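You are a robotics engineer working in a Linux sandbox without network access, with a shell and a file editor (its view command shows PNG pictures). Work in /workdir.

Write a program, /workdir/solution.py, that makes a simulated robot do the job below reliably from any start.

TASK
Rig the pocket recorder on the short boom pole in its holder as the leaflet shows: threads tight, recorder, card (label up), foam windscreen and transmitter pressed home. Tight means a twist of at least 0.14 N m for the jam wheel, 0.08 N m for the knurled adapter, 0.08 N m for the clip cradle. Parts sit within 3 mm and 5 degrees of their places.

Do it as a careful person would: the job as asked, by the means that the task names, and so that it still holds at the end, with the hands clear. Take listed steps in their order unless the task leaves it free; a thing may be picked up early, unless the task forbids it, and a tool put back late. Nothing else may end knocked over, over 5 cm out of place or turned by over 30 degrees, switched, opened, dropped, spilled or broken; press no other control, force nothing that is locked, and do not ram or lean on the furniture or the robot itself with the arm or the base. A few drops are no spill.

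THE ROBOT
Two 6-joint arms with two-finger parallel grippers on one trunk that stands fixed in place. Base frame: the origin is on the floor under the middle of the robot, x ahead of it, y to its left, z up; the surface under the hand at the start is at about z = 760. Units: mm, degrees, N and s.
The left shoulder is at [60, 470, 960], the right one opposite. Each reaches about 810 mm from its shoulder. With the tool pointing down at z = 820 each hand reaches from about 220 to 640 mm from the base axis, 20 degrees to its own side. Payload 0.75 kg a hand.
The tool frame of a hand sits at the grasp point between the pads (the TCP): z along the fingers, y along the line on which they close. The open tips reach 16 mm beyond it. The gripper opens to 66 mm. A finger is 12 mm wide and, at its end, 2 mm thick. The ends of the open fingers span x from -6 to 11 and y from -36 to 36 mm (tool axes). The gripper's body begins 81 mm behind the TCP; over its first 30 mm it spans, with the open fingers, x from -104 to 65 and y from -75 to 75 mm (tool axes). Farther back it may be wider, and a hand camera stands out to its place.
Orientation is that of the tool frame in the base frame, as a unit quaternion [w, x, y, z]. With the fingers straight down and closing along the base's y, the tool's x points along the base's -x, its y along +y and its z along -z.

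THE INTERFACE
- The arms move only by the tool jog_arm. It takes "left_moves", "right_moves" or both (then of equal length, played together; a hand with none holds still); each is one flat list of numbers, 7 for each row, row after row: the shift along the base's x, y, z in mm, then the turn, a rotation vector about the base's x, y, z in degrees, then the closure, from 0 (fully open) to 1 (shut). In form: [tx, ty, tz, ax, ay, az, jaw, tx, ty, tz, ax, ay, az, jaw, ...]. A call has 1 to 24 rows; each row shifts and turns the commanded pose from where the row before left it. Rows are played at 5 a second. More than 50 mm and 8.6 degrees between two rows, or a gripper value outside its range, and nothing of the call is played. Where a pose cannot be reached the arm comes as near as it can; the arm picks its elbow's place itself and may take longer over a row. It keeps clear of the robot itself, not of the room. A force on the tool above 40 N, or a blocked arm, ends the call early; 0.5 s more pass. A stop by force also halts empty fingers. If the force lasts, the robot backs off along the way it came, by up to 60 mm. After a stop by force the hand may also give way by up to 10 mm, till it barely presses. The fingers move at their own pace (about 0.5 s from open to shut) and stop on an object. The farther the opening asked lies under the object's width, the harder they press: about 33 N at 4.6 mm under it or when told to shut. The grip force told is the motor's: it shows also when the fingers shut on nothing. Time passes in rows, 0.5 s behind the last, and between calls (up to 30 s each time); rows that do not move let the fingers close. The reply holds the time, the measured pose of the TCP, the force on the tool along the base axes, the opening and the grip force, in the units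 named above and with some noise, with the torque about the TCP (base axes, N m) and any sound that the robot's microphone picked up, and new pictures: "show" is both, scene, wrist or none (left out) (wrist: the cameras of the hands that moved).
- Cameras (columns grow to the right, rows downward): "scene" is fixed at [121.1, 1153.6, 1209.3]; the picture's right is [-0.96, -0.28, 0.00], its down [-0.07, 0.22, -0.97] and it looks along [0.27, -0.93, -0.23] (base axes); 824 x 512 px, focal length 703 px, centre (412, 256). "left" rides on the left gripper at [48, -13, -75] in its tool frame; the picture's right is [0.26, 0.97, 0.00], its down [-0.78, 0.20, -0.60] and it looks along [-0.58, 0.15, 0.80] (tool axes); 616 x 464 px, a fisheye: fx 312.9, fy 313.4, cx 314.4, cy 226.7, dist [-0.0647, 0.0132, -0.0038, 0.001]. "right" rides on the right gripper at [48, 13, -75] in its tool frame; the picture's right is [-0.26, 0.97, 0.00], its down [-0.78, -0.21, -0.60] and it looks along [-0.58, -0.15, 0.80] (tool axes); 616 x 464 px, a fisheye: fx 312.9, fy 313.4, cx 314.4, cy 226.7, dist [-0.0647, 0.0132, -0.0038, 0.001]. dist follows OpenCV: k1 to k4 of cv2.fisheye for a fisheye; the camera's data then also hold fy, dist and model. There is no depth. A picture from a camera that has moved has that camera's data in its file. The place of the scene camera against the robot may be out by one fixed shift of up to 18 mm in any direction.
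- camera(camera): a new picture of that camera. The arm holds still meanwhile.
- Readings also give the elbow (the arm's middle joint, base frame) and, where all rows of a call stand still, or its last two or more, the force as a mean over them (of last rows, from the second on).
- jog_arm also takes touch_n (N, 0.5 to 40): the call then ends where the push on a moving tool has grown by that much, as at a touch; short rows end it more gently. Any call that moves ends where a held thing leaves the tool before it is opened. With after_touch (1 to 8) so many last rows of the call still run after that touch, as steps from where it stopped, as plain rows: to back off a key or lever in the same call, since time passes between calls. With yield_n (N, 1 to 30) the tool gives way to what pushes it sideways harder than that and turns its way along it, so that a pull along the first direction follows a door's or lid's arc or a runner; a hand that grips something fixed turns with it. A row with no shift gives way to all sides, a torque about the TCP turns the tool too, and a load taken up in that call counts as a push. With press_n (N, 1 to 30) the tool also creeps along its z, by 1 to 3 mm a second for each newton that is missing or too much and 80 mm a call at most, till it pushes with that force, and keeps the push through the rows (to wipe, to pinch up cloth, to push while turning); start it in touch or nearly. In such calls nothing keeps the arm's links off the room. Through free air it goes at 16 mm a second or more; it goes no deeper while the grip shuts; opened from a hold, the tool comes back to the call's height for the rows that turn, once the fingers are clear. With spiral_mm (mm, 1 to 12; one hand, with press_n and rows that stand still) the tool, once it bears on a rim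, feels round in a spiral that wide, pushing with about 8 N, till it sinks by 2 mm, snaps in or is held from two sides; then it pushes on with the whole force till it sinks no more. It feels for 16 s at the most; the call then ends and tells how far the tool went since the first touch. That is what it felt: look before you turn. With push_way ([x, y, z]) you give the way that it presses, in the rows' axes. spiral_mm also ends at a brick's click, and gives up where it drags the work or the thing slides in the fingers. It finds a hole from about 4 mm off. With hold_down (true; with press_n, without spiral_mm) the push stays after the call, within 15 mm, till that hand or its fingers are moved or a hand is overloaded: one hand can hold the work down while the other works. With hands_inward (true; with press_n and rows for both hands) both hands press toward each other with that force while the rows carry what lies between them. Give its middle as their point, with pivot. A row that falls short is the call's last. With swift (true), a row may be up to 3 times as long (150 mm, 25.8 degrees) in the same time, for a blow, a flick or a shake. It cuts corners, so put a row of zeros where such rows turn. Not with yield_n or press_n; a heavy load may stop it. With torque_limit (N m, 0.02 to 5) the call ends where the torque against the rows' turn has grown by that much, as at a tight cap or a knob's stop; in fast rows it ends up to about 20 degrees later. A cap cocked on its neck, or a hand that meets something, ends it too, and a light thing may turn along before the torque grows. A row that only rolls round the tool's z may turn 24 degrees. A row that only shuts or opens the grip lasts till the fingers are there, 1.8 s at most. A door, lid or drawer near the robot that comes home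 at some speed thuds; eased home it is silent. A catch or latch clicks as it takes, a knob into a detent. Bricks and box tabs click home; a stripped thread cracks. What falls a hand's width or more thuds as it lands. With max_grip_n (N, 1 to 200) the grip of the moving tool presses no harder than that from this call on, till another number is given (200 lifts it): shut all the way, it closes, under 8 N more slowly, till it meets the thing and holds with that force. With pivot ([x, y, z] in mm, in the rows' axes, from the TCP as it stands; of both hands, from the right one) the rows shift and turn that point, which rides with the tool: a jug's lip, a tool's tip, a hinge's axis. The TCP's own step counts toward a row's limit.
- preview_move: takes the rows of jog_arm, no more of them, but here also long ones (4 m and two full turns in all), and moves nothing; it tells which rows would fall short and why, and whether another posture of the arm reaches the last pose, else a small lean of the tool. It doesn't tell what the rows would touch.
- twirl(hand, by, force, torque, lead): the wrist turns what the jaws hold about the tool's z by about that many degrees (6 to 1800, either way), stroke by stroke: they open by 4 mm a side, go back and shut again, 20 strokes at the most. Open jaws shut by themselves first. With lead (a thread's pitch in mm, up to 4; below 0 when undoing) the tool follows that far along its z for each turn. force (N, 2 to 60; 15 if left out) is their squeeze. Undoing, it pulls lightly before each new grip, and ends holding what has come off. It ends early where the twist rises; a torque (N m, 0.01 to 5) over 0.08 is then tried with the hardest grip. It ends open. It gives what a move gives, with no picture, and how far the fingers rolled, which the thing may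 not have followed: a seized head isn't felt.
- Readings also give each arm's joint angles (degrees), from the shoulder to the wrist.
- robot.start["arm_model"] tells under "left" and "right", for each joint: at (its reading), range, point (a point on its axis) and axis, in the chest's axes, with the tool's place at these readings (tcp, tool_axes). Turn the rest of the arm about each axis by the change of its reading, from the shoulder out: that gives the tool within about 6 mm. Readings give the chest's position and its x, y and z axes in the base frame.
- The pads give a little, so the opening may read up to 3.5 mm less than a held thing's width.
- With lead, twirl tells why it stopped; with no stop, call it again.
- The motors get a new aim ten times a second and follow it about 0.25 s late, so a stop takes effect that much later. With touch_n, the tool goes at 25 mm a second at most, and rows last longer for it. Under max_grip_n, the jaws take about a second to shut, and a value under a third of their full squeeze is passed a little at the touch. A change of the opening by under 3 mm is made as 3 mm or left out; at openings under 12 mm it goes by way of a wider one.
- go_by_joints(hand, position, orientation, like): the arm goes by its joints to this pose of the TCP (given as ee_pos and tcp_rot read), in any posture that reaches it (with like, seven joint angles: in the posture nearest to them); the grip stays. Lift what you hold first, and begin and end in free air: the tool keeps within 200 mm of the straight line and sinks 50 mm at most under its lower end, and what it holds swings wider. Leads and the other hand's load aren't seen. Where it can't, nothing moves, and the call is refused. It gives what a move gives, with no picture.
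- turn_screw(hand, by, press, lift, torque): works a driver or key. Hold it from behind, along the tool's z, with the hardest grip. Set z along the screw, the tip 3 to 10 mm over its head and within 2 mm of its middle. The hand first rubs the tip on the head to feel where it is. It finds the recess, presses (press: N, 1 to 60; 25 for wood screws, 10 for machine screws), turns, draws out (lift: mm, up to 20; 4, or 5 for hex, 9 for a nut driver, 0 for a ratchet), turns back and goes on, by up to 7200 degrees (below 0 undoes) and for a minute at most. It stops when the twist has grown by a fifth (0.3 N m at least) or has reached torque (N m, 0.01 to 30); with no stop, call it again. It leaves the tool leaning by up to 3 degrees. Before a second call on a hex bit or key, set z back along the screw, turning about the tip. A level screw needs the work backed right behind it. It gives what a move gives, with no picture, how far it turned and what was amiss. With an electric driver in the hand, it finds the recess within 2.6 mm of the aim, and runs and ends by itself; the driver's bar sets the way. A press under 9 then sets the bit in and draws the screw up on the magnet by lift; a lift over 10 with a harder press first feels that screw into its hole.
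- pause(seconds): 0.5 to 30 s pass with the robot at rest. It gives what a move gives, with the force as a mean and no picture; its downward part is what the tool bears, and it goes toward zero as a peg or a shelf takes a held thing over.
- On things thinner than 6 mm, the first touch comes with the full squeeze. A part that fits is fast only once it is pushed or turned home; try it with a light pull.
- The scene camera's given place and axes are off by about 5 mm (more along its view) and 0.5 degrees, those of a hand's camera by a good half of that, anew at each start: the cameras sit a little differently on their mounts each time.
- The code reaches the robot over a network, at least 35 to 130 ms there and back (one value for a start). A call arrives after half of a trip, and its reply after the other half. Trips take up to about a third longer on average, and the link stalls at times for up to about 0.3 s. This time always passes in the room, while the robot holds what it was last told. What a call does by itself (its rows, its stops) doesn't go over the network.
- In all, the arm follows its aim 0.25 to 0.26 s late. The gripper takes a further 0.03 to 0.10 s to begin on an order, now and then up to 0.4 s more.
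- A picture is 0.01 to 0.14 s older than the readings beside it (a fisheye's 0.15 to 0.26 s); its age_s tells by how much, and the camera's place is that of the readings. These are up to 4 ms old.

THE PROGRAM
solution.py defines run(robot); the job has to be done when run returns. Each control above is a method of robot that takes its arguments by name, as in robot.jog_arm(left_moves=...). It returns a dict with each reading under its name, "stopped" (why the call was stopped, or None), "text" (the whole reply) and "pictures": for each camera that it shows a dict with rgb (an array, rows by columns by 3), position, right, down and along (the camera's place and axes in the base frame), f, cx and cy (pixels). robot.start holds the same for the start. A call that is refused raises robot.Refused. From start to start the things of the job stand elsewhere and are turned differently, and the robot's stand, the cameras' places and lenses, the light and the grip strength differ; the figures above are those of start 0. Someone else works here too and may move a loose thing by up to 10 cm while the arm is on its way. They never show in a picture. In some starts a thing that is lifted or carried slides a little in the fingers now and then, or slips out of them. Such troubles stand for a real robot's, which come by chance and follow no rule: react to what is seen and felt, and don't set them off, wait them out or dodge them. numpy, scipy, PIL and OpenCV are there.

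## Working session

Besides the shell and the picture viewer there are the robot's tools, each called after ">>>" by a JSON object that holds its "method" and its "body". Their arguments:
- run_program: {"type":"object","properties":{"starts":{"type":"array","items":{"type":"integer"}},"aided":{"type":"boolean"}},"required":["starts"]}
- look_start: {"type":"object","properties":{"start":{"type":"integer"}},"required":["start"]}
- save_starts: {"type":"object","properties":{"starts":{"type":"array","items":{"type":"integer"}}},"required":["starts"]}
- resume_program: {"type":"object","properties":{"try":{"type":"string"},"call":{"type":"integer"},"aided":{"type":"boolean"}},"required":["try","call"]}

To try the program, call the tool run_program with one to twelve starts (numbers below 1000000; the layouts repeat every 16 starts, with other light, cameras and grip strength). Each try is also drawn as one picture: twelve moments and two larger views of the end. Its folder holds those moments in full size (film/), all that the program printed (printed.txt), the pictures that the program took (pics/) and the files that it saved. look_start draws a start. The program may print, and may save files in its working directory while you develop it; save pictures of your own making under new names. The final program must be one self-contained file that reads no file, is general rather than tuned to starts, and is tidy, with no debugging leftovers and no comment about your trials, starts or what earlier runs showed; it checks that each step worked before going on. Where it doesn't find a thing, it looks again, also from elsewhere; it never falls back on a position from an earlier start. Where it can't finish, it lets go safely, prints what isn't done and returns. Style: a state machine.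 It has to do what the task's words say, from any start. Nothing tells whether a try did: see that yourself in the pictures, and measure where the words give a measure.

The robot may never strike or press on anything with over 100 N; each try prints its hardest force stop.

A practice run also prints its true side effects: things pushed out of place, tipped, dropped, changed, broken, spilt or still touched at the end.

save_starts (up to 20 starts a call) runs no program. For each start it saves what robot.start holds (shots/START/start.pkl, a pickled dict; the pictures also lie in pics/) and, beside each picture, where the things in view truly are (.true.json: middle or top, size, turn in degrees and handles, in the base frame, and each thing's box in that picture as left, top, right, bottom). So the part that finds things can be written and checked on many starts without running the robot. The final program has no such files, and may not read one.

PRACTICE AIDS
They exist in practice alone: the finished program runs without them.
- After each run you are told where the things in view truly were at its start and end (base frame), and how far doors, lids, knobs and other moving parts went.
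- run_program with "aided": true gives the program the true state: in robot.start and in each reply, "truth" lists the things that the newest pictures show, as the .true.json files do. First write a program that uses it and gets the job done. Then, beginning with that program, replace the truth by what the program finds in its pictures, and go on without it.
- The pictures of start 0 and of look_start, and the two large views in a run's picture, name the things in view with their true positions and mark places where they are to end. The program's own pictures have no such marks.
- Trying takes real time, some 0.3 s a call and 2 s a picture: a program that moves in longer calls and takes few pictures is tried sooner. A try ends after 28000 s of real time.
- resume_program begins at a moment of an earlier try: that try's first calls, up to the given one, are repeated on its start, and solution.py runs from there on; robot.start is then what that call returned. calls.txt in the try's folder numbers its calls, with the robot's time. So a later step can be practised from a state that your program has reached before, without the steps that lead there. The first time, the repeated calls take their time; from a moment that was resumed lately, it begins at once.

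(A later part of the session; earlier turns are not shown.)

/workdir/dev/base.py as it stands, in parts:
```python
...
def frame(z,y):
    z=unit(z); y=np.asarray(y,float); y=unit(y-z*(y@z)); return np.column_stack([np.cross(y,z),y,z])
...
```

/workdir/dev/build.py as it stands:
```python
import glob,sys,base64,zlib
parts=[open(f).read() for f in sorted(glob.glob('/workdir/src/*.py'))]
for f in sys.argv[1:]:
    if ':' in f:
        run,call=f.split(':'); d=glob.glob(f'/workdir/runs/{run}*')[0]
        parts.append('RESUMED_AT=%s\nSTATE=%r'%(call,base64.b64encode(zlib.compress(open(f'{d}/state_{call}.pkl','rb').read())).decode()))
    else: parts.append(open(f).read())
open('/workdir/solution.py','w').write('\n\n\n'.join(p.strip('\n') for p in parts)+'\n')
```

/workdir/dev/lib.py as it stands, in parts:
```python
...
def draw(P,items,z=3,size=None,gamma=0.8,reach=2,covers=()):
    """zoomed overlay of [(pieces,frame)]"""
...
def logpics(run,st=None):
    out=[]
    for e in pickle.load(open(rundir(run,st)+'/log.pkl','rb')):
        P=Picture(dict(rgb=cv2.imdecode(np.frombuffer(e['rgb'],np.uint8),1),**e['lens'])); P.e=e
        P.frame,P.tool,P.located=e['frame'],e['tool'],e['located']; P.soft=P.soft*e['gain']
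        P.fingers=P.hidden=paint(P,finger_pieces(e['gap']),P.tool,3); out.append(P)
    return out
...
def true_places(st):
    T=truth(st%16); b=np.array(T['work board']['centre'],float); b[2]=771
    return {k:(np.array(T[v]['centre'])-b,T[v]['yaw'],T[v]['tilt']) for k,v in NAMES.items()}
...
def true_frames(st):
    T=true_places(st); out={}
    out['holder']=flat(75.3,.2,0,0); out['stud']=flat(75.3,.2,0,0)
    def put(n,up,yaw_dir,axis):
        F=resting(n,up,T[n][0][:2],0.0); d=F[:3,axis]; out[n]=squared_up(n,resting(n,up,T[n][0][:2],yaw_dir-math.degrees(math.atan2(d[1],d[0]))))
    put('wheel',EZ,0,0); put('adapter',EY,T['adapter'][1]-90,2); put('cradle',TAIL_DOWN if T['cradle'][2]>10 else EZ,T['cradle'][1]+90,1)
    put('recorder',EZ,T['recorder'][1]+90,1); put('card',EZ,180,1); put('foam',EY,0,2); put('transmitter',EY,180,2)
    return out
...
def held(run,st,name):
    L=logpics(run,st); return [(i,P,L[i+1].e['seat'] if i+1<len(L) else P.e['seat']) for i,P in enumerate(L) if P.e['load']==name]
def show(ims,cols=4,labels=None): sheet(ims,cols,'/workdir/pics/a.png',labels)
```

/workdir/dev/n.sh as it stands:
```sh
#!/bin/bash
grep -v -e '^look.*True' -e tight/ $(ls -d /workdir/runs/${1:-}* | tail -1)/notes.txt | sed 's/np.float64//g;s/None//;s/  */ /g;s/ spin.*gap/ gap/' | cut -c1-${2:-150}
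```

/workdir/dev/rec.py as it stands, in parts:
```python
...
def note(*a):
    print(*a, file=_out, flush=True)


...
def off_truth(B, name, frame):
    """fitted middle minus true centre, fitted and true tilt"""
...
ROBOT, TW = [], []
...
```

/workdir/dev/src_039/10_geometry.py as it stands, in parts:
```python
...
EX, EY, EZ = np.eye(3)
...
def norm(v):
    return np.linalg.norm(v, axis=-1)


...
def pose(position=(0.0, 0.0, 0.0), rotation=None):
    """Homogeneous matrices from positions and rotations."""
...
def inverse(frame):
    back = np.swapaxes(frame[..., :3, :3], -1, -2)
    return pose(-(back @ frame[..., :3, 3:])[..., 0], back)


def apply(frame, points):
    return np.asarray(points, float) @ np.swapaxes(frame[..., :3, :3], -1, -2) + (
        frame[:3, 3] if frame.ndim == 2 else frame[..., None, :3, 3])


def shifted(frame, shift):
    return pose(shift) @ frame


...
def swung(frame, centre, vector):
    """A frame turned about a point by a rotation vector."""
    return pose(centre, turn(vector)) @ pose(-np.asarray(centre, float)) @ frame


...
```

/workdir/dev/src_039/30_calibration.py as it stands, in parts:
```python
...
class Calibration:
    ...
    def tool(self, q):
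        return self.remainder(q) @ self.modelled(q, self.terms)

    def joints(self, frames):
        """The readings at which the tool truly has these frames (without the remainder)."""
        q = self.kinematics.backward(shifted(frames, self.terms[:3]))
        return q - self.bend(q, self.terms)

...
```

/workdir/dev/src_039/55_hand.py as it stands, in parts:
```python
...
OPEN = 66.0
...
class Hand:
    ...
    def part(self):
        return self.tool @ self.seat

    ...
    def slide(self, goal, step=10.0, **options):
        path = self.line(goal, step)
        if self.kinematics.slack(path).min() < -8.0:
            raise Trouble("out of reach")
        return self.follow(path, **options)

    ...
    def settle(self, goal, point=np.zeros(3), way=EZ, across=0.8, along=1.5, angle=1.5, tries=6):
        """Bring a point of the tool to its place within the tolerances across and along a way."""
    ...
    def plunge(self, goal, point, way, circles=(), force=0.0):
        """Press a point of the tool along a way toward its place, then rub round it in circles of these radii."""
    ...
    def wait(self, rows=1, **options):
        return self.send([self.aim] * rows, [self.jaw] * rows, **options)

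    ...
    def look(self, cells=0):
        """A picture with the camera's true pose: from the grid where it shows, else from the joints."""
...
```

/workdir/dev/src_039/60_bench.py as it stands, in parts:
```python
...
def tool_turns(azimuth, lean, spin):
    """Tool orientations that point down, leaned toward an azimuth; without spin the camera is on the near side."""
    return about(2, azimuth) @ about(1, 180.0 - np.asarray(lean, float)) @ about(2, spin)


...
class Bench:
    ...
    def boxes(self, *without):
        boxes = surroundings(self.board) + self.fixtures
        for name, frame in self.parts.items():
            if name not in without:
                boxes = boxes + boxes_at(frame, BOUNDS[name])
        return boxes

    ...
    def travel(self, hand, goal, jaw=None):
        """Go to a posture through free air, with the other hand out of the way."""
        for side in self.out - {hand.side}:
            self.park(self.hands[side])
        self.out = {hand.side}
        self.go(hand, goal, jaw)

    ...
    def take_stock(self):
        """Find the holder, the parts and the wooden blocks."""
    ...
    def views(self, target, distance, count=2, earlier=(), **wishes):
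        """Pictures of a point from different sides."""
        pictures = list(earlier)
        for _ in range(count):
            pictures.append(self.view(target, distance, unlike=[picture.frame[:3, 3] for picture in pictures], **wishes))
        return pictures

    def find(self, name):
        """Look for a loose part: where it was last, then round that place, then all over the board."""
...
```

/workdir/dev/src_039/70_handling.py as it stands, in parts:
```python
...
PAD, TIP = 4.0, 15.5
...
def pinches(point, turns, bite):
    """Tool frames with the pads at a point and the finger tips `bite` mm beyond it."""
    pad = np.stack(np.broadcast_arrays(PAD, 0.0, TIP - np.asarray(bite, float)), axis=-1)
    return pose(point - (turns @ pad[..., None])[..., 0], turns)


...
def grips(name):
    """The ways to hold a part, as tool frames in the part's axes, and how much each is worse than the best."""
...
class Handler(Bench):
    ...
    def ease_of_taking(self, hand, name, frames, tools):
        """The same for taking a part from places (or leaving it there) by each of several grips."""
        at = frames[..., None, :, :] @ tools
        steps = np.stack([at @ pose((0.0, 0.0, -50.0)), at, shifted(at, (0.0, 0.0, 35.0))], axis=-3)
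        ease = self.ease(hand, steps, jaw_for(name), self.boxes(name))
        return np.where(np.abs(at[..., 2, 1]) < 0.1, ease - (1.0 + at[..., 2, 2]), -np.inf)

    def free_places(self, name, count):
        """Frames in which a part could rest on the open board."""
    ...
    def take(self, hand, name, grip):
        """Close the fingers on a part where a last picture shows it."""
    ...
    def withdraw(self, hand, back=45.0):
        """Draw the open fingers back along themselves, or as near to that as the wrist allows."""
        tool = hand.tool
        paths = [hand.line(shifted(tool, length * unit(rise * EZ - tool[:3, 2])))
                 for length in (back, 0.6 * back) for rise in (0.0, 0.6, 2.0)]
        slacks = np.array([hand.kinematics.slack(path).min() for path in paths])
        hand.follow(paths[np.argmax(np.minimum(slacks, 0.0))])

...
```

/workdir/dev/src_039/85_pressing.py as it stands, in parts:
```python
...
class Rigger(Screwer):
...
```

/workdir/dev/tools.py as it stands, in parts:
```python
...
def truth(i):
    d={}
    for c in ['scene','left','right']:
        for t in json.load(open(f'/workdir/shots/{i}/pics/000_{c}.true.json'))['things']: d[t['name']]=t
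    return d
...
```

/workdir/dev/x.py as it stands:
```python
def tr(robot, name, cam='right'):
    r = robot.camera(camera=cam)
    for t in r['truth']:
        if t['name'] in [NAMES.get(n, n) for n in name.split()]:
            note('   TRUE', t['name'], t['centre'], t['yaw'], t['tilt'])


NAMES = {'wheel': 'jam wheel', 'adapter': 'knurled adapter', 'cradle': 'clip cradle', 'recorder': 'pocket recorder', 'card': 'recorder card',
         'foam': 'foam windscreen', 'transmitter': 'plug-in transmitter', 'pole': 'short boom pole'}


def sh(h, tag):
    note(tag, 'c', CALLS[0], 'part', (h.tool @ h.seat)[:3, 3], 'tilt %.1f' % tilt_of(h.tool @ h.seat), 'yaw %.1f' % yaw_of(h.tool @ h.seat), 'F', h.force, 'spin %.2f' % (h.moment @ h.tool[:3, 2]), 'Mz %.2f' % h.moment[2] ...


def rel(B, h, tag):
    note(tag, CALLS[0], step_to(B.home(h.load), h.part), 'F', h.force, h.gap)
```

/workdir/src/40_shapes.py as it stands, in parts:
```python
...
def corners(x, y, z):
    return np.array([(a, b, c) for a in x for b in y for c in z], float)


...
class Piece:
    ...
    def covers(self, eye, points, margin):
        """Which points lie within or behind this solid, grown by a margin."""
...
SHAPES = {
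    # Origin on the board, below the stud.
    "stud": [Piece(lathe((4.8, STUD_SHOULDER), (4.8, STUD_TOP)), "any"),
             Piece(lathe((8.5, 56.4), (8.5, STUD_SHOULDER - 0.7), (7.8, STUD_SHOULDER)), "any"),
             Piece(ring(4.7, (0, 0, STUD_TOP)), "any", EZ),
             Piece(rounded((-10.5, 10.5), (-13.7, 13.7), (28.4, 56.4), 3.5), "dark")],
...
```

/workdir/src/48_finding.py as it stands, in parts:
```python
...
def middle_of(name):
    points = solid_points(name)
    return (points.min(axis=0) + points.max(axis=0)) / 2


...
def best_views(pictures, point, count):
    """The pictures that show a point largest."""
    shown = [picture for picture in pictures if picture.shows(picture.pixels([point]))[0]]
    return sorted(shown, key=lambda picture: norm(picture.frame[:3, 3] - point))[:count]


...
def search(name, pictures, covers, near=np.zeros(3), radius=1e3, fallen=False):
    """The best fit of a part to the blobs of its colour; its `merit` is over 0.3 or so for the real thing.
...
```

View /workdir/pics/a.png

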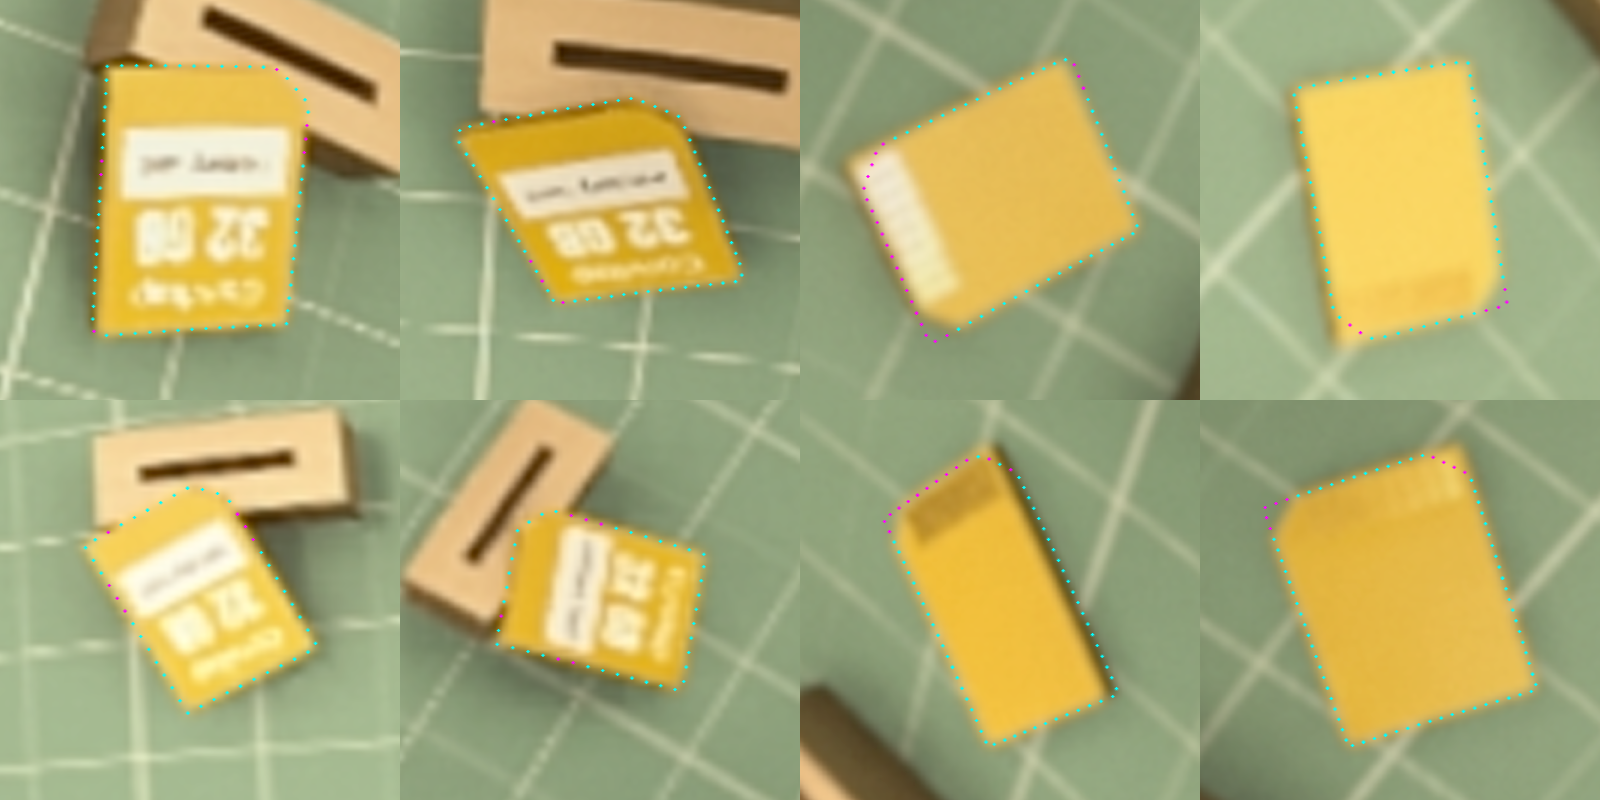

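```bash
cd /workdir/dev; cat > e40.py <<'E'
def experiment(robot):
    ROBOT.append(robot)
    B = Rigger(robot)
    B.take_stock()
    B.find('card')
    tools, cost = grips('card')
    hand = B.hands['right']
    ease = B.ease_of_taking(hand, 'card', B.parts['card'], tools)
    grip = tools[(ease - cost).argmax()]
    B.take(hand, 'card', grip)
    hand.slide(shifted(hand.tool, (0, 0, 35.0)), 7.0)
    places = B.free_places('card', 200)
    place = places[np.argmin(norm(places[:, :2, 3] - (-40, -230)))]
    note('place', place[:3, 3])
    f = hand.part.copy(); f[:3, 3] = place[:3, 3] + (0, 0, 6)
    f = swung(f, f[:3, 3], 25 * f[:3, 0])
    hand.slide(shifted(f, 35 * EZ) @ inverse(hand.seat), 10)
    hand.slide(f @ inverse(hand.seat), 6)
    hand.load = None
    hand.grip(50.0)
    B.withdraw(hand)
    hand.grip(OPEN)
    spot = place[:3, 3]
    for force in (4.0, 6.0, 8.0):
        Ps = B.views(spot, 175.0, hand=hand)
        fit = search('card', Ps, B.covers('card'), spot, 60.0, True)
        spot = apply(fit.frame, middle_of('card'))
        note('found', spot, fit.frame[2, :3], fit.merit, off_truth(B, 'card', fit.frame))
        F = B.parts['card'] = fit.frame
        yaw = math.degrees(math.atan2(F[1, 2], F[0, 2]))
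        az, lean, spin = corners((yaw, yaw + 180), np.arange(0, 40, 5), (0, 180)).T
        T = pinches(np.r_[spot[:2], 3.0], tool_turns(az, lean, spin), 0.0)
        e = B.ease(hand, np.stack([T @ pose((0, 0, -50.)), T], 1), 40.0, B.boxes('card')) - lean / 20
        goal, pad = T[e.argmax()], np.array([PAD, 0, TIP - 1])
        note('lean', lean[e.argmax()], e.max())
        B.travel(hand, hand.calibration.joints(goal @ pose((0, 0, -50.))), OPEN)
        hand.look()
        near = goal @ pose((0, 0, -22.))
        hand.slide(near, jaw=36.0)
        hand.settle(near, pad, goal[:3, 1], across=3.0, along=1.2)
        hand.slide(goal, 5.0)
        hand.settle(goal, pad, EZ, across=1.6, along=1.0)
        note('at', apply(hand.tool, pad), hand.force)
        for _ in range(2):
            hand.plunge(shifted(goal, -3.5 * EZ), pad, -EZ, force=1.0)
            note('down', apply(hand.tool, pad), hand.force)
        hand.grip(0.0, force)
        note('gripped', force, hand.gap, hand.pinch, apply(hand.tool, pad))
        hand.wait(3)
        note('gripped', force, hand.gap, hand.pinch)
        seat = inverse(hand.tool) @ F
        hand.slide(shifted(hand.tool, 50 * EZ), 5.0)
        P = hand.look()
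        note('lifted', hand.gap, hand.pinch, off_truth(B, 'card', hand.tool @ seat))
        t0 = hand.tool
        hand.slide(shifted(swung(t0, t0[:3, 3], 20 * EX), (0, 0, 80)), 40.0)
        hand.slide(t0, 40.0)
        P = hand.look()
        note('swung', hand.gap, hand.pinch, off_truth(B, 'card', hand.tool @ seat))
        hand.slide(goal, 5.0)
        hand.grip(40.0, force)
        B.withdraw(hand)
        hand.grip(OPEN)
E
python build.py rec.py x.py e40.py
```

```text
(no output)
```

>>> {"method": "run_program", "body": {"starts": [1], "aided": true}}

```text
start 1: the program ran to its end; ended at 228 s after 139 calls; force stops 0; side effects: none; picture: runs/040_start1/film.png
truly, at the start (base frame, mm): jam wheel middle [395.0, -178.0, 776.0], turned 3.0 degrees; knurled adapter middle [371.0, 249.0, 780.0], turned 47.0 degrees; clip cradle middle [382.0, 147.0, 791.0], turned 16.0 degrees; pocket recorder middle [455.0, -500.0, 786.0], turned 75.0 degrees; recorder card middle [338.0, -380.0, 789.0], turned -90.0 degrees; foam windscreen middle [488.0, -400.0, 792.0], turned -90.0 degrees; plug-in transmitter middle [325.0, -260.0, 779.0], turned -90.0 degrees; short boom pole middle [488.0, 58.0, 821.0], turned -180.0 degrees; work board middle [413.0, -100.0, 773.0], turned -90.0 degrees; fur windscreen middle [633.0, -142.0, 812.0], turned 12.0 degrees; leaflet middle [687.0, 222.0, 893.0], turned -88.0 degrees
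truly, at the end (base frame, mm): jam wheel middle [395.0, -178.0, 776.0], turned 3.0 degrees; knurled adapter middle [373.0, 250.0, 780.0], turned 33.0 degrees; clip cradle middle [382.0, 147.0, 791.0], turned 16.0 degrees; pocket recorder middle [455.0, -500.0, 786.0], turned 75.0 degrees; recorder card middle [374.0, -320.0, 772.0], turned -75.0 degrees; foam windscreen middle [488.0, -400.0, 792.0], turned -90.0 degrees; plug-in transmitter middle [325.0, -260.0, 779.0], turned -90.0 degrees; work board middle [413.0, -100.0, 773.0], turned -90.0 degrees; fur windscreen middle [633.0, -142.0, 812.0], turned 12.0 degrees; audio recorder middle [722.0, -174.0, 801.0], turned 12.0 degrees; record key middle [730.0, -197.0, 821.0], slid to -0.0 (shut 0.0, open 1.0); play key middle [729.0, -197.0, 801.0], slid to -0.0 (shut 0.0, open 1.0); stop key middle [728.0, -198.0, 781.0], slid to -0.0 (shut 0.0, open 1.0); card flap middle [735.0, -185.0, 836.0], turned to 0.9 degrees (shut 0.0, open 140.0); short boom pole middle [488.0, 58.0, 821.0], turned -180.0 degrees; rail clamp middle [620.0, -630.0, 798.0], slid to -0.0 (shut -35.0, open 135.0)
truly, parts that move: rail clamp slides from -35 (shut) to 135 (open) mm: -0 at the start, -0 to -0 on the way, -0 at the end; lock wheel turns from 0 (shut) to 180 (open) degrees: 0 at the start, 0 to 0 on the way, 0 at the end; cable tie strap turns from 0 (shut) to 80 (open) degrees: -0 at the start, -0 to -0 on the way, -0 at the end; small lock collar turns from 0 (shut) to 120 (open) degrees: 0 at the start, 0 to 0 on the way, 0 at the end; red wing screw turns from 0 (shut) to 120 (open) degrees: 0 at the start, 0 to 0 on the way, 0 at the end; level rocker turns from 0 (shut) to 8 (open) degrees: -0 at the start, -0 to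 -0 on the way, -0 at the end; record key slides from 0 (shut) to 1 (open) mm: -0 at the start, -0 to -0 on the way, -0 at the end; play key slides from 0 (shut) to 1 (open) mm: -0 at the start, -0 to -0 on the way, -0 at the end
```

```bash
cd /workdir/dev; ./n.sh 040 | tail -42
```

```text
holder [74.8 -0.2 1.2] 0.49 12
stock wheel (array([-18.2, -78.2, 0.3]), 0.91)
stock transmitter (array([ -61.5, -160.4, 8.7]), 0.81)
stock cradle (array([-33.8, 256.3, 2.6]), 0.71)
stock recorder (array([ 41.9, -402.1, 0.2]), 0.77)
stock foam (array([ 96.6, -301.5, 21.4]), 0.56)
stock adapter (array([-49.7, 360. , 9.2]), 0.74)
stock card (array([ -76.5, -281.3, 3.5]), 0.56)
find card 35.0 (array([ -75.5, -281.2, 2.4]), 90, 0, 0.66)
front 0.634453781512605
refit card [ 1. -0.5 -0. -0.9 -0.5 0.6] 0.66 1.0
take card [-0.3 -0.3 -0. -0.3 0.2 0.4] [ 1.3 -1.6 2.7]
place [ -51.6 -222.7 2.2]
found [ -43.8 -221.6 14.3] [-0.1 0.2 1. ] 0.26797225580356476 TRUTH [-10.8 -0.6 13.3] tilt 10/90
lean 0.0 3.2
at [ -45. -221.4 3.9] [0. 0.5 1.9]
down [ -44.1 -221.6 1.1] [-2.6 -0.3 7. ]
down [ -44.2 -221.5 1.2] [1.8 0.6 1.3]
gripped 4.0 23.7 6.4 [ -42.6 -221.9 1.2]
gripped 4.0 23.7 6.0
lifted 23.7 6.0 TRUTH [-13.8 -4.3 13.4] tilt 9/89
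swung 23.7 6.0 TRUTH [-13.5 -3.9 12.9] tilt 9/89
found [ -33.4 -217.7 0.8] [-0. 1. 0.] 0.8121527484124926 TRUTH [-0.4 -0.7 -0.2] tilt 88/90
lean 0.0 3.2
at [ -33.2 -218.6 3.7] [1.4 0. 1.3]
down [ -33.6 -218.5 0.8] [-5.3 -2.2 7. ]
down [ -33.3 -217.6 0.9] [-0.8 -1.1 2.2]
gripped 6.0 23.4 7.0 [ -32.5 -216.9 1. ]
gripped 6.0 23.4 7.2
lifted 23.4 6.6 TRUTH [ 0. -1.4 0.4] tilt 88/90
swung 23.4 6.6 TRUTH [ 0.2 -1.5 0.3] tilt 87/89
found [ -36.7 -220. 1.2] [ 0. 1. -0.] 0.71835351152478 TRUTH [-0.7 -1. 0.2] tilt 90/90
lean 0.0 3.2
at [ -36.5 -220.5 4.3] [ 0.8 -0.4 1.5]
down [ -38.4 -220.2 1. ] [-3.4 -2.1 9.4]
down [ -38.2 -220.4 1.1] [-2.8 -1.2 3.9]
gripped 8.0 23.4 7.5 [ -36. -219.3 1. ]
gripped 8.0 23.4 8.4
lifted 23.4 8.5 TRUTH [-0.5 -2.1 0.5] tilt 90/90
swung 23.4 8.4 TRUTH [-0.3 -1.9 0.5] tilt 90/90
```

```bash
cd /workdir/dev; cat > t2.py <<'E'
from lib import *
L=logpics(40,1); print(len(L))
ims=[]
Ps=L[16:18]
for P in Ps: print(P.frame[:3,3])
f=search('card',Ps,(),np.array([-51.6,-222.7,2]),60,True); print(f.merit,apply(f.frame,middle_of('card')),f.frame[2,:3])
ims+=[draw(P,[(SHAPES['card'],f.frame)]) for P in Ps]+[cv2.resize(P.rgb,(400,300)) for P in Ps]
show(ims,4)
E
python t2.py
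```

```text
31
[ -12.08 -144.36  154.74]
[ -25.69 -304.8   153.89]
0.26797225580356476 [ -43.77 -221.64   14.33] [-0.08  0.15  0.98]Traceback (most recent call last):
  File "/workdir/dev/t2.py", line 8, in <module>
    show(ims,4)
    ~~~~^^^^^^^
  File "/workdir/dev/lib.py", line 66, in show
    def show(ims,cols=4,labels=None): sheet(ims,cols,'/workdir/pics/a.png',labels)
                                      ~~~~~^^^^^^^^^^^^^^^^^^^^^^^^^^^^^^^^^^^^^^^
  File "/workdir/dev/tools.py", line 29, in sheet
    save(name,np.vstack([np.hstack(ims[i:i+cols]) for i in range(0,len(ims),cols)]))
                         ~~~~~~~~~^^^^^^^^^^^^^^^
    return _nx.concatenate(arrs, 1, dtype=dtype, casting=casting)
           ~~~~~~~~~~~~~~~^^^^^^^^^^^^^^^^^^^^^^^^^^^^^^^^^^^^^^^
ValueError: all the input array dimensions except for the concatenation axis must match exactly, but along dimension 0, the array at index 0 has size 400 and the array at index 2 has size 300
```

View /workdir/pics/a.png

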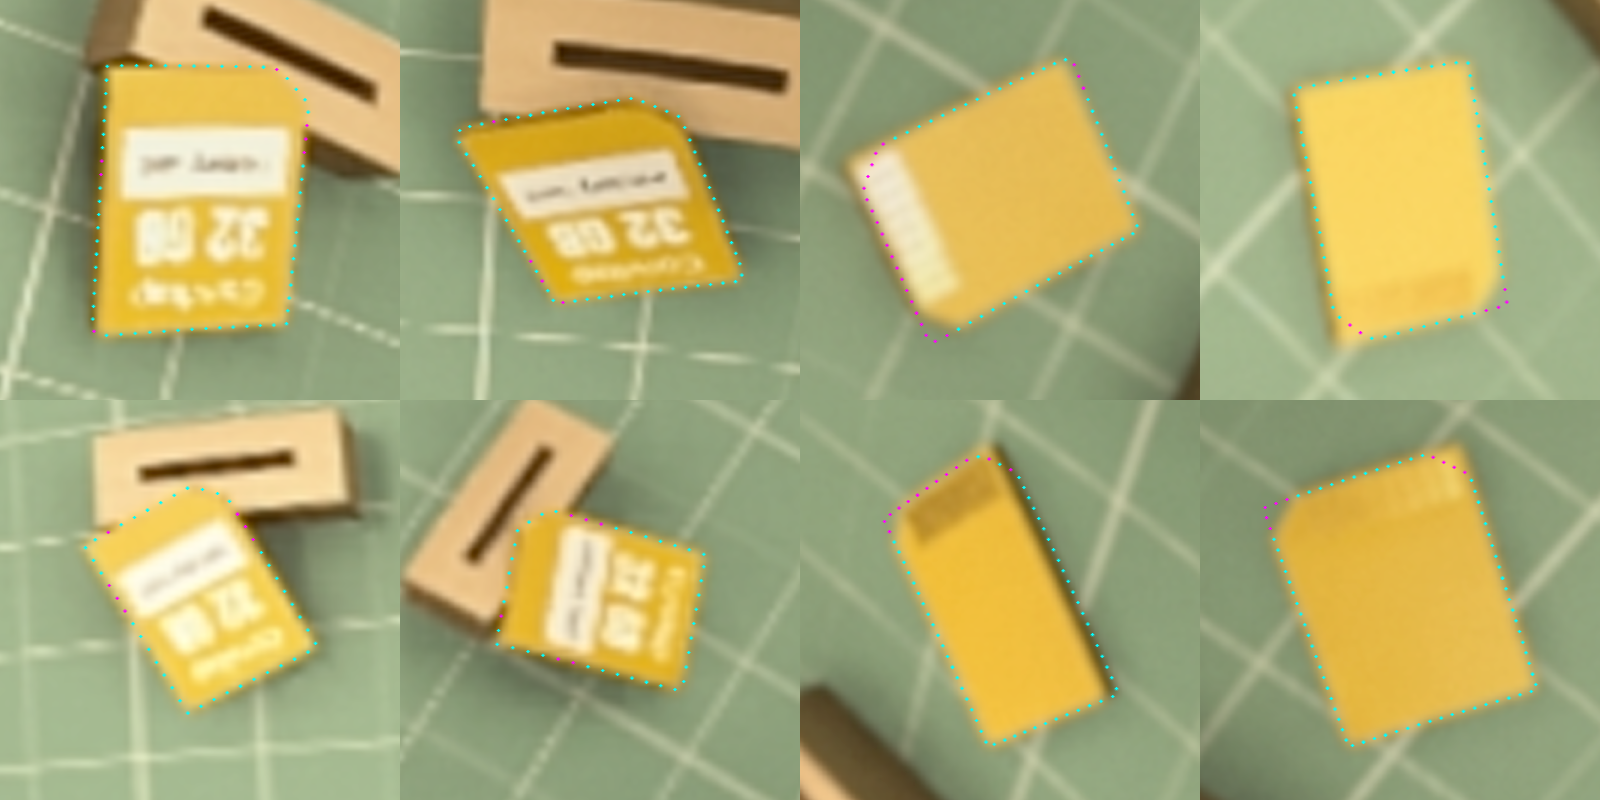

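```bash
cd /workdir/dev; sed -i 's/+\[cv2.resize(P.rgb,(400,300)) for P in Ps\]//; s/show(ims,4)/show(ims,2)/' t2.py; python t2.py
```

```text
31
[ -12.08 -144.36  154.74]
[ -25.69 -304.8   153.89]
0.26797225580356476 [ -43.77 -221.64   14.33] [-0.08  0.15  0.98]
```

View /workdir/pics/a.png

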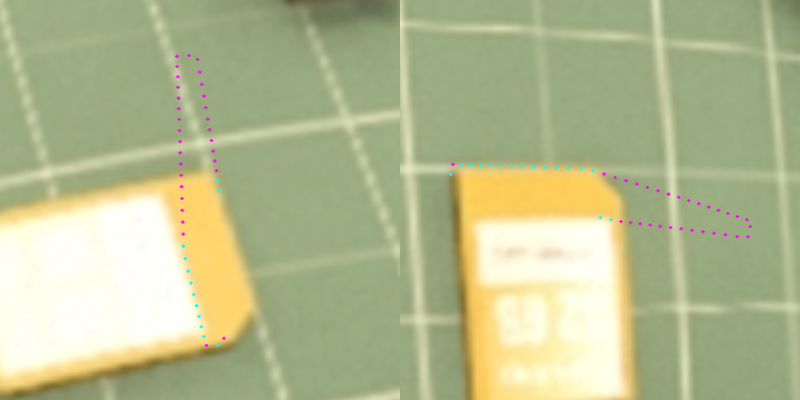

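```bash
cd /workdir/dev; cat > t2.py <<'E'
from lib import *
for d in sorted(glob.glob('/workdir/runs/03[5-9]_start*'))+['/workdir/runs/040_start1']:
    run,st=int(os.path.basename(d)[:3]),int(d.split('start')[-1])
    try: L=logpics(run,st)
    except Exception: continue
    if len(L)<14: continue
    Ps=[P for P in L[:12] if P.located]; F=true_frames(st%16); cov=[(SHAPES[n],F[n]) for n in F if n!='card']
    out=[]
    for tint in ('brass','glossy brass'):
        SHAPES['card'][0].tint=tint
        f=search('card',Ps,cov); out.append('%.2f %s'%(f.merit,apply(f.frame,middle_of('card'))-true_places(st)['card'][0]) if f else 'none')
    print(run,st,*out,sep='  ')
L=logpics(40,1); f=search('card',L[16:18],(),np.array([-51.6,-222.7,2]),60,True); print(f.merit,apply(f.frame,middle_of('card')),f.frame[2,:3])
E
python t2.py
```

```text
35  0  0.55 [-0.67 -1.27  0.79]  0.56 [-0.71 -1.35  0.73]
35  10  0.64 [-0.94 -0.29  0.6 ]  0.67 [-1.   -0.24  0.58]
35  3  0.61 [-0.06 -1.    0.6 ]  0.57 [-0.04 -0.97  0.64]
35  8  0.51 [-0.62 -1.03  1.15]  0.51 [-0.63 -0.97  1.15]
36  0  0.55 [-0.7  -1.3   0.74]  0.55 [-0.72 -1.36  0.76]
36  10  0.65 [-0.89 -0.53  0.58]  0.67 [-0.91 -0.56  0.59]
36  13  0.41 [-1.03 -1.84  0.69]  0.46 [-1.39 -2.74  0.58]
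36  3  0.59 [-0.14 -1.14  0.55]  0.55 [-0.13 -1.22  0.51]
36  8  0.50 [-0.68 -1.04  1.13]  0.54 [-56.25 587.89   0.17]
37  1  0.55 [-0.91 -1.75  1.4 ]  0.53 [-1.22 -3.61  0.89]
37  2  0.59 [-0.26 -1.04  0.67]  0.58 [-0.26 -1.03  0.68]
37  4  0.54 [-0.44 -1.59  0.42]  0.56 [-0.51 -1.65  0.36]
37  5  0.58 [-1.08 -1.34  0.86]  0.61 [-57.66 585.53   0.19]
38  4  0.52 [-0.51 -1.6   0.54]  0.54 [-0.6  -1.73  0.47]
38  6  0.68 [-0.53 -1.06  1.14]  0.65 [-0.55 -1.28  1.1 ]
38  7  0.51 [ 0.26 -1.43 -0.23]  0.47 [-0.62 -2.54  0.77]
39  0  0.56 [-0.73 -1.4   0.81]  0.57 [-0.76 -1.47  0.78]
39  10  0.68 [-0.92 -0.67  0.59]  0.68 [-0.96 -0.36  0.61]
39  11  0.57 [-0.84 -2.31  0.58]  0.56 [-1.28 -3.67  0.32]
39  12  0.70 [-0.39 -0.95  0.57]  0.67 [-0.39 -1.08  0.6 ]
39  14  0.62 [-0.55 -0.68  1.02]  0.61 [-0.56 -0.74  1.  ]
39  15  0.54 [-0.72 -1.81  0.45]  0.52 [-0.75 -1.85  0.51]
39  9  0.59 [-0.77 -1.45  0.73]  0.58 [-0.89 -1.31  0.59]
40  1  0.56 [-0.96 -1.32  1.47]  0.52 [-1.38 -3.95  0.73]
0.8052907022670769 [ -33.47 -223.21    0.18] [ 0.07  1.   -0.05]
```

```bash
cd /workdir/dev; cat > t2.py <<'E'
from lib import *
L=logpics(37,5); Ps=[P for P in L[:12] if P.located]; F=true_frames(5); cov=[(SHAPES[n],F[n]) for n in F if n!='card']
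SHAPES['card'][0].tint='glossy brass'
f=search('card',Ps,cov); print(f.frame)
show([draw(P,[(SHAPES['card'],f.frame)]) for P in best_views(Ps,f.frame[:3,3],3)],3)
print(list(truth(5)))
E
python t2.py
```

```text
[[  -0.03    1.     -0.01 -132.54]
 [  -1.     -0.03    0.    305.45]
 [   0.      0.01    1.      2.19]
 [   0.      0.      0.      1.  ]]
['jam wheel', 'knurled adapter', 'clip cradle', 'pocket recorder', 'recorder card', 'foam windscreen', 'plug-in transmitter', 'short boom pole', 'work board', 'fur windscreen', 'leaflet']
```

View /workdir/pics/a.png

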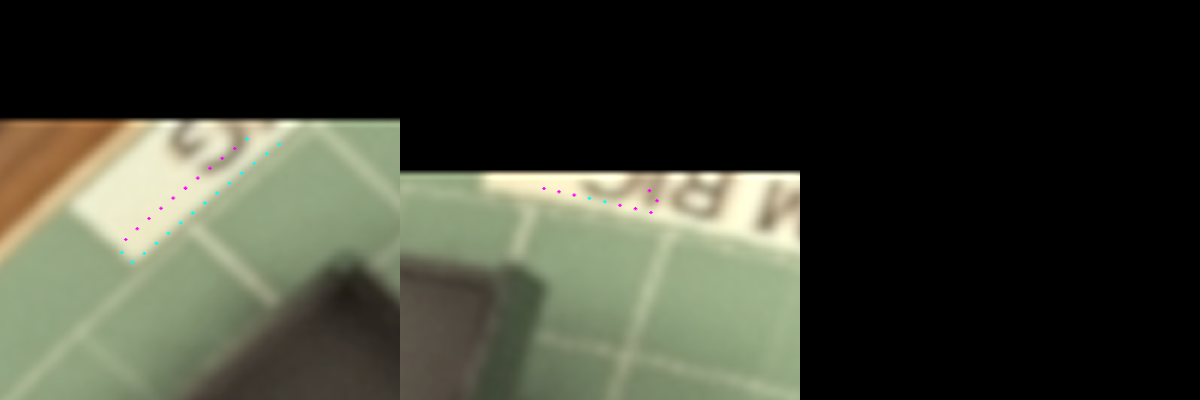

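```bash
cd /workdir/dev; ./n.sh 039_start0 170 | sed -n '/set in the transmitter/,$p' | head -60; cat > t2.py <<'E'
from lib import *
H=held(39,0,'transmitter'); print([i for i,_,_ in H])
ims=[]
for i,P,seat in H[:4]: ims.append(draw(P,[(SHAPES['transmitter'],P.tool@P.e['seat'])]))
for i,P,seat in H[:4]: ims.append(draw(P,[(SHAPES['transmitter'],P.tool@seat)]))
show(ims,4)
E
python t2.py
```

```text
CHECKPOINT 976 set in the transmitter t=1468
find transmitter 35.0 (array([ -61.6, -160.6, 8.2]), -90, 90, 0.8)
plan transmitter right grip [ 0. -1. 0.2] [0. 0.2 1. ] relay (array([-81.1, 85.3, 8.1]), 177, 90)
refit transmitter [ 0. 0.2 0.1 -0.2 0.1 0.3] 0.68 1.0
take transmitter [-1.5 0.5 0.3 0.1 -0. -0.1] [ 0.4 -0.8 1.6]
inspect transmitter [-0.1 -1.3 -0. 0.3 0.6 -0.2] 0.82 0.66 18.8 TRUTH [-0.7 -1. -0.3] tilt 90/90
inspect transmitter [ 0.1 -1. -0.3 0.4 0.1 0.2] 0.85 0.65 18.8 TRUTH [-1. 0.6 -0.4] tilt 90/89
find transmitter 35.0 (array([-83.1, 84.7, 8.3]), 176, 90, 0.79)
plan transmitter left grip [ 0. -0.6 -0.8] [ 0. -0.8 0.6] direct 
refit transmitter [-0.1 -0.5 -1.5 0. 0.1 -0.7] 0.93 0.81
take transmitter [-1. -0.8 0.1 0.3 -0.1 0.1] [-3. 3.5 2.6]
inspect transmitter [-0.3 0. 0.3 -0.5 -0. 0. ] 0.64 0.58 18.8 TRUTH [-0.3 -0.2 0.4] tilt 89/90
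inspect transmitter [ 0.2 -6.5 -2.6 -6.4 -0.8 -0.3] 0.78 0.61 18.8 TRUTH [ 0.5 -1.9 -2.9] tilt 83/90
sight [-0.8 0.1 -1.3 -0. -0. -0. ] 0.32 0.22
inspect transmitter [ 0.2 -0.7 0.7 -0.7 0.1 0.1] 0.68 0.61 18.8 TRUTH [ 0.4 -1.9 -3.1] tilt 89/96
sight [-0.3 0. -0.2 0. -0. -0. ] 0.24 0.22
inspect transmitter [ 0.2 -0.5 0.6 -0.5 0.1 0.1] 0.75 0.61 18.8 TRUTH [ 0.1 -0.4 -2.8] tilt 89/97
sight [-0.6 0. 0. -0. -0. -0. ] 0.33 0.09
near 1032 [-1.8 4.8 17.3 -1. 1.2 -1.2] F [ 0.8 -0.9 0.2] 18.8
enter 0 0 1033 [-3.1 -1.2 16. 1. 2.7 -0.6] F [ 4.9 -3.7 -0.6] 18.8
enter 0 0 1034 [-2.2 -0.1 15.6 1. 2.4 -0.7] F [-3.2 2.4 -1.1] 18.8
enter 0.9 0 1035 [-1.6 0.1 14.6 1.1 2.1 -1.2] F [ 3.9 -1.3 -0.1] 18.8
enter 0.9 0 1036 [-1.4 0.3 14.4 1.1 2. -1.3] F [ 0.3 1.5 -0.9] 18.8
enter 3 0 1037 [ 0.8 0.4 12.2 1.1 2. -0.9] F [ 1.2 0.8 -1.1] 18.8
enter 3 0 1038 [-1.1 0.3 12.1 1. 2.4 -1.2] F [2.1 1.9 0.3] 18.8
enter 3 1 1039 [-1. 0.6 12.1 0.8 2.2 -1.5] F [ 0.2 3.6 -1.2] 18.8
enter 3 2 1040 [-1.7 0.3 12.1 0.5 2.4 -1.5] F [ 1.9 2.6 -1.6] 18.8
enter 4.2 1 1041 [-1.3 -0.3 12. 0.2 2.3 -1.7] F [ 2.2 2.8 -1.1] 18.8
enter 4.2 0 1042 [-1.5 -0.4 11.9 0.2 2.6 -1.1] F [-4.8 8.6 -1.2] 18.8
inspect transmitter [-0.3 0. 0.2 -0. -0. -0. ] 0.81 0.62 18.8 TRUTH [-0.2 -0.4 -3.6] tilt 89/98
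sight [ 1. -0.1 0. -0. 0. 0. ] 0.18 0.11
inspect transmitter [ 0.1 -0.2 -0.1 -0.2 0.1 0.1] 0.72 0.62 18.8 TRUTH [-0.5 -0.6 -2.8] tilt 89/97
sight [ 0.6 -0. -0. 0. 0. 0. ] 0.17 0.1
near 1054 [-1. -0.4 20.7 -1. 1.1 -0.4] F [ 1. -0.7 -0.4] 18.8
enter 0 0 1055 [-2. 1.1 16.9 2.4 2.2 -0.2] F [ 3.7 -1.6 0.2] 18.8
enter 0 0 1056 [ 1. 1.5 16.9 2. 1.2 -0.6] F [-2.2 2.5 -0.6] 18.8
enter 0 0 1057 [-0.5 0.9 17.3 1.9 1.5 -0.8] F [-1.4 0.7 -0.4] 18.8
enter 0 0 1058 [-0.5 0.7 17.3 1.8 1.4 -0.8] F [-2.7 1.5 -0.1] 18.8
enter 0 1 1059 [ 1.1 0.8 17.3 1.7 1.1 -0.6] F [-1.2 1.5 -0.1] 18.8
enter 0 2 1060 [-0. -0.4 17.8 1.4 1.2 -1. ] F [-1.5 1. -1.5] 18.8
enter 0 1 1061 [-1.3 -0.6 17.7 1.5 1.7 -0.9] F [ 5. -3.6 -0.9] 18.8
enter 0 0 1062 [-1.1 0.5 17.1 1.8 1.7 -0.7] F [ 4.9 -3.7 -0.1] 18.8
inspect transmitter [-0.3 0.3 0.4 0.3 -0.1 0. ] 0.8 0.61 18.8 TRUTH [ 0.5 -0.6 -3.3] tilt 90/98
sight [ 0.6 -0.1 -0.1 0. 0. 0. ] 0.23 0.09
inspect transmitter [-0.1 0.5 0.2 0.6 -0. 0.1] 0.73 0.62 18.8 TRUTH [ 0.5 -0.4 -2.3] tilt 91/99
sight [-0.3 0. 0. -0. -0. -0. ] 0.33 0.1
near 1077 [-0.7 1.9 21.5 1.4 0.9 -0.2] F [-0.4 0.6 -0.8] 18.8
enter 0 0 1078 [-0.5 2. 12.9 1.3 1.9 -1.2] F [-0.6 1.4 0.4] 18.8
enter 0 0 1079 [-0.2 1.6 13.1 1.2 1.9 -1. ] F [-3. 2.7 0.7] 18.8
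enter 0.9 0 1080 [-1. 1.6 12.9 1.2 2.1 -1.1] F [ 4.9 -2.7 -1.1] 18.8
enter 3 0 1081 [ 0.2 2. 12.8 1. 1.8 -1. ] F [-6.1 7.2 -0.3] 18.8
enter 3 1 1082 [-0. 2. 12.7 0.8 1.9 -0.7] F [-3.3 5.4 -1.6] 18.8
enter 3 2 1083 [-1.2 1.7 12.6 0.6 2.1 -1.2] F [ 4.1 0. -0.7] 18.8
enter 4.2 1 1084 [-0.1 1.1 12.3 0.3 1.7 -1.3] F [1.1 5.2 0.8] 18.8
enter 4.2 0 1085 [-0. 1. 12.3 0.3 1.9 -1. ] F [-4.2 7.5 -0.1] 18.8
inspect transmitter [-0. -0.1 -0.1 -0.1 0. -0.1] 0.75 0.61 18.8 TRUTH [ 0.3 0.2 -2.3] tilt 89/97
sight [ 0.9 -0.1 0. 0. 0. 0. ] 0.4 0.09
inspect transmitter [ 0.1 -0. -0.1 -0. 0.1 -0. ] 0.7 0.6 18.8 TRUTH [ 0.1 -0.2 -2.6] tilt 89/97
sight [ 0.6 -0.1 -0.1 0. 0. 0. ] 0.15 0.1
near 1100 [-0.2 4. 18.8 1.3 1. -0.3] F [ 3. -0.9 1.3] 18.8
[117, 118, 122, 123, 124, 125, 126, 127, 128, 129, 130, 131, 132, 133, 134, 135, 136, 137, 138, 139, 140, 141, 145, 146, 147, 148, 149, 150, 151, 152, 153, 154, 155, 156, 173, 174, 175, 176, 177, 178, 179, 180, 181, 182, 183, 184, 185, 186]
```

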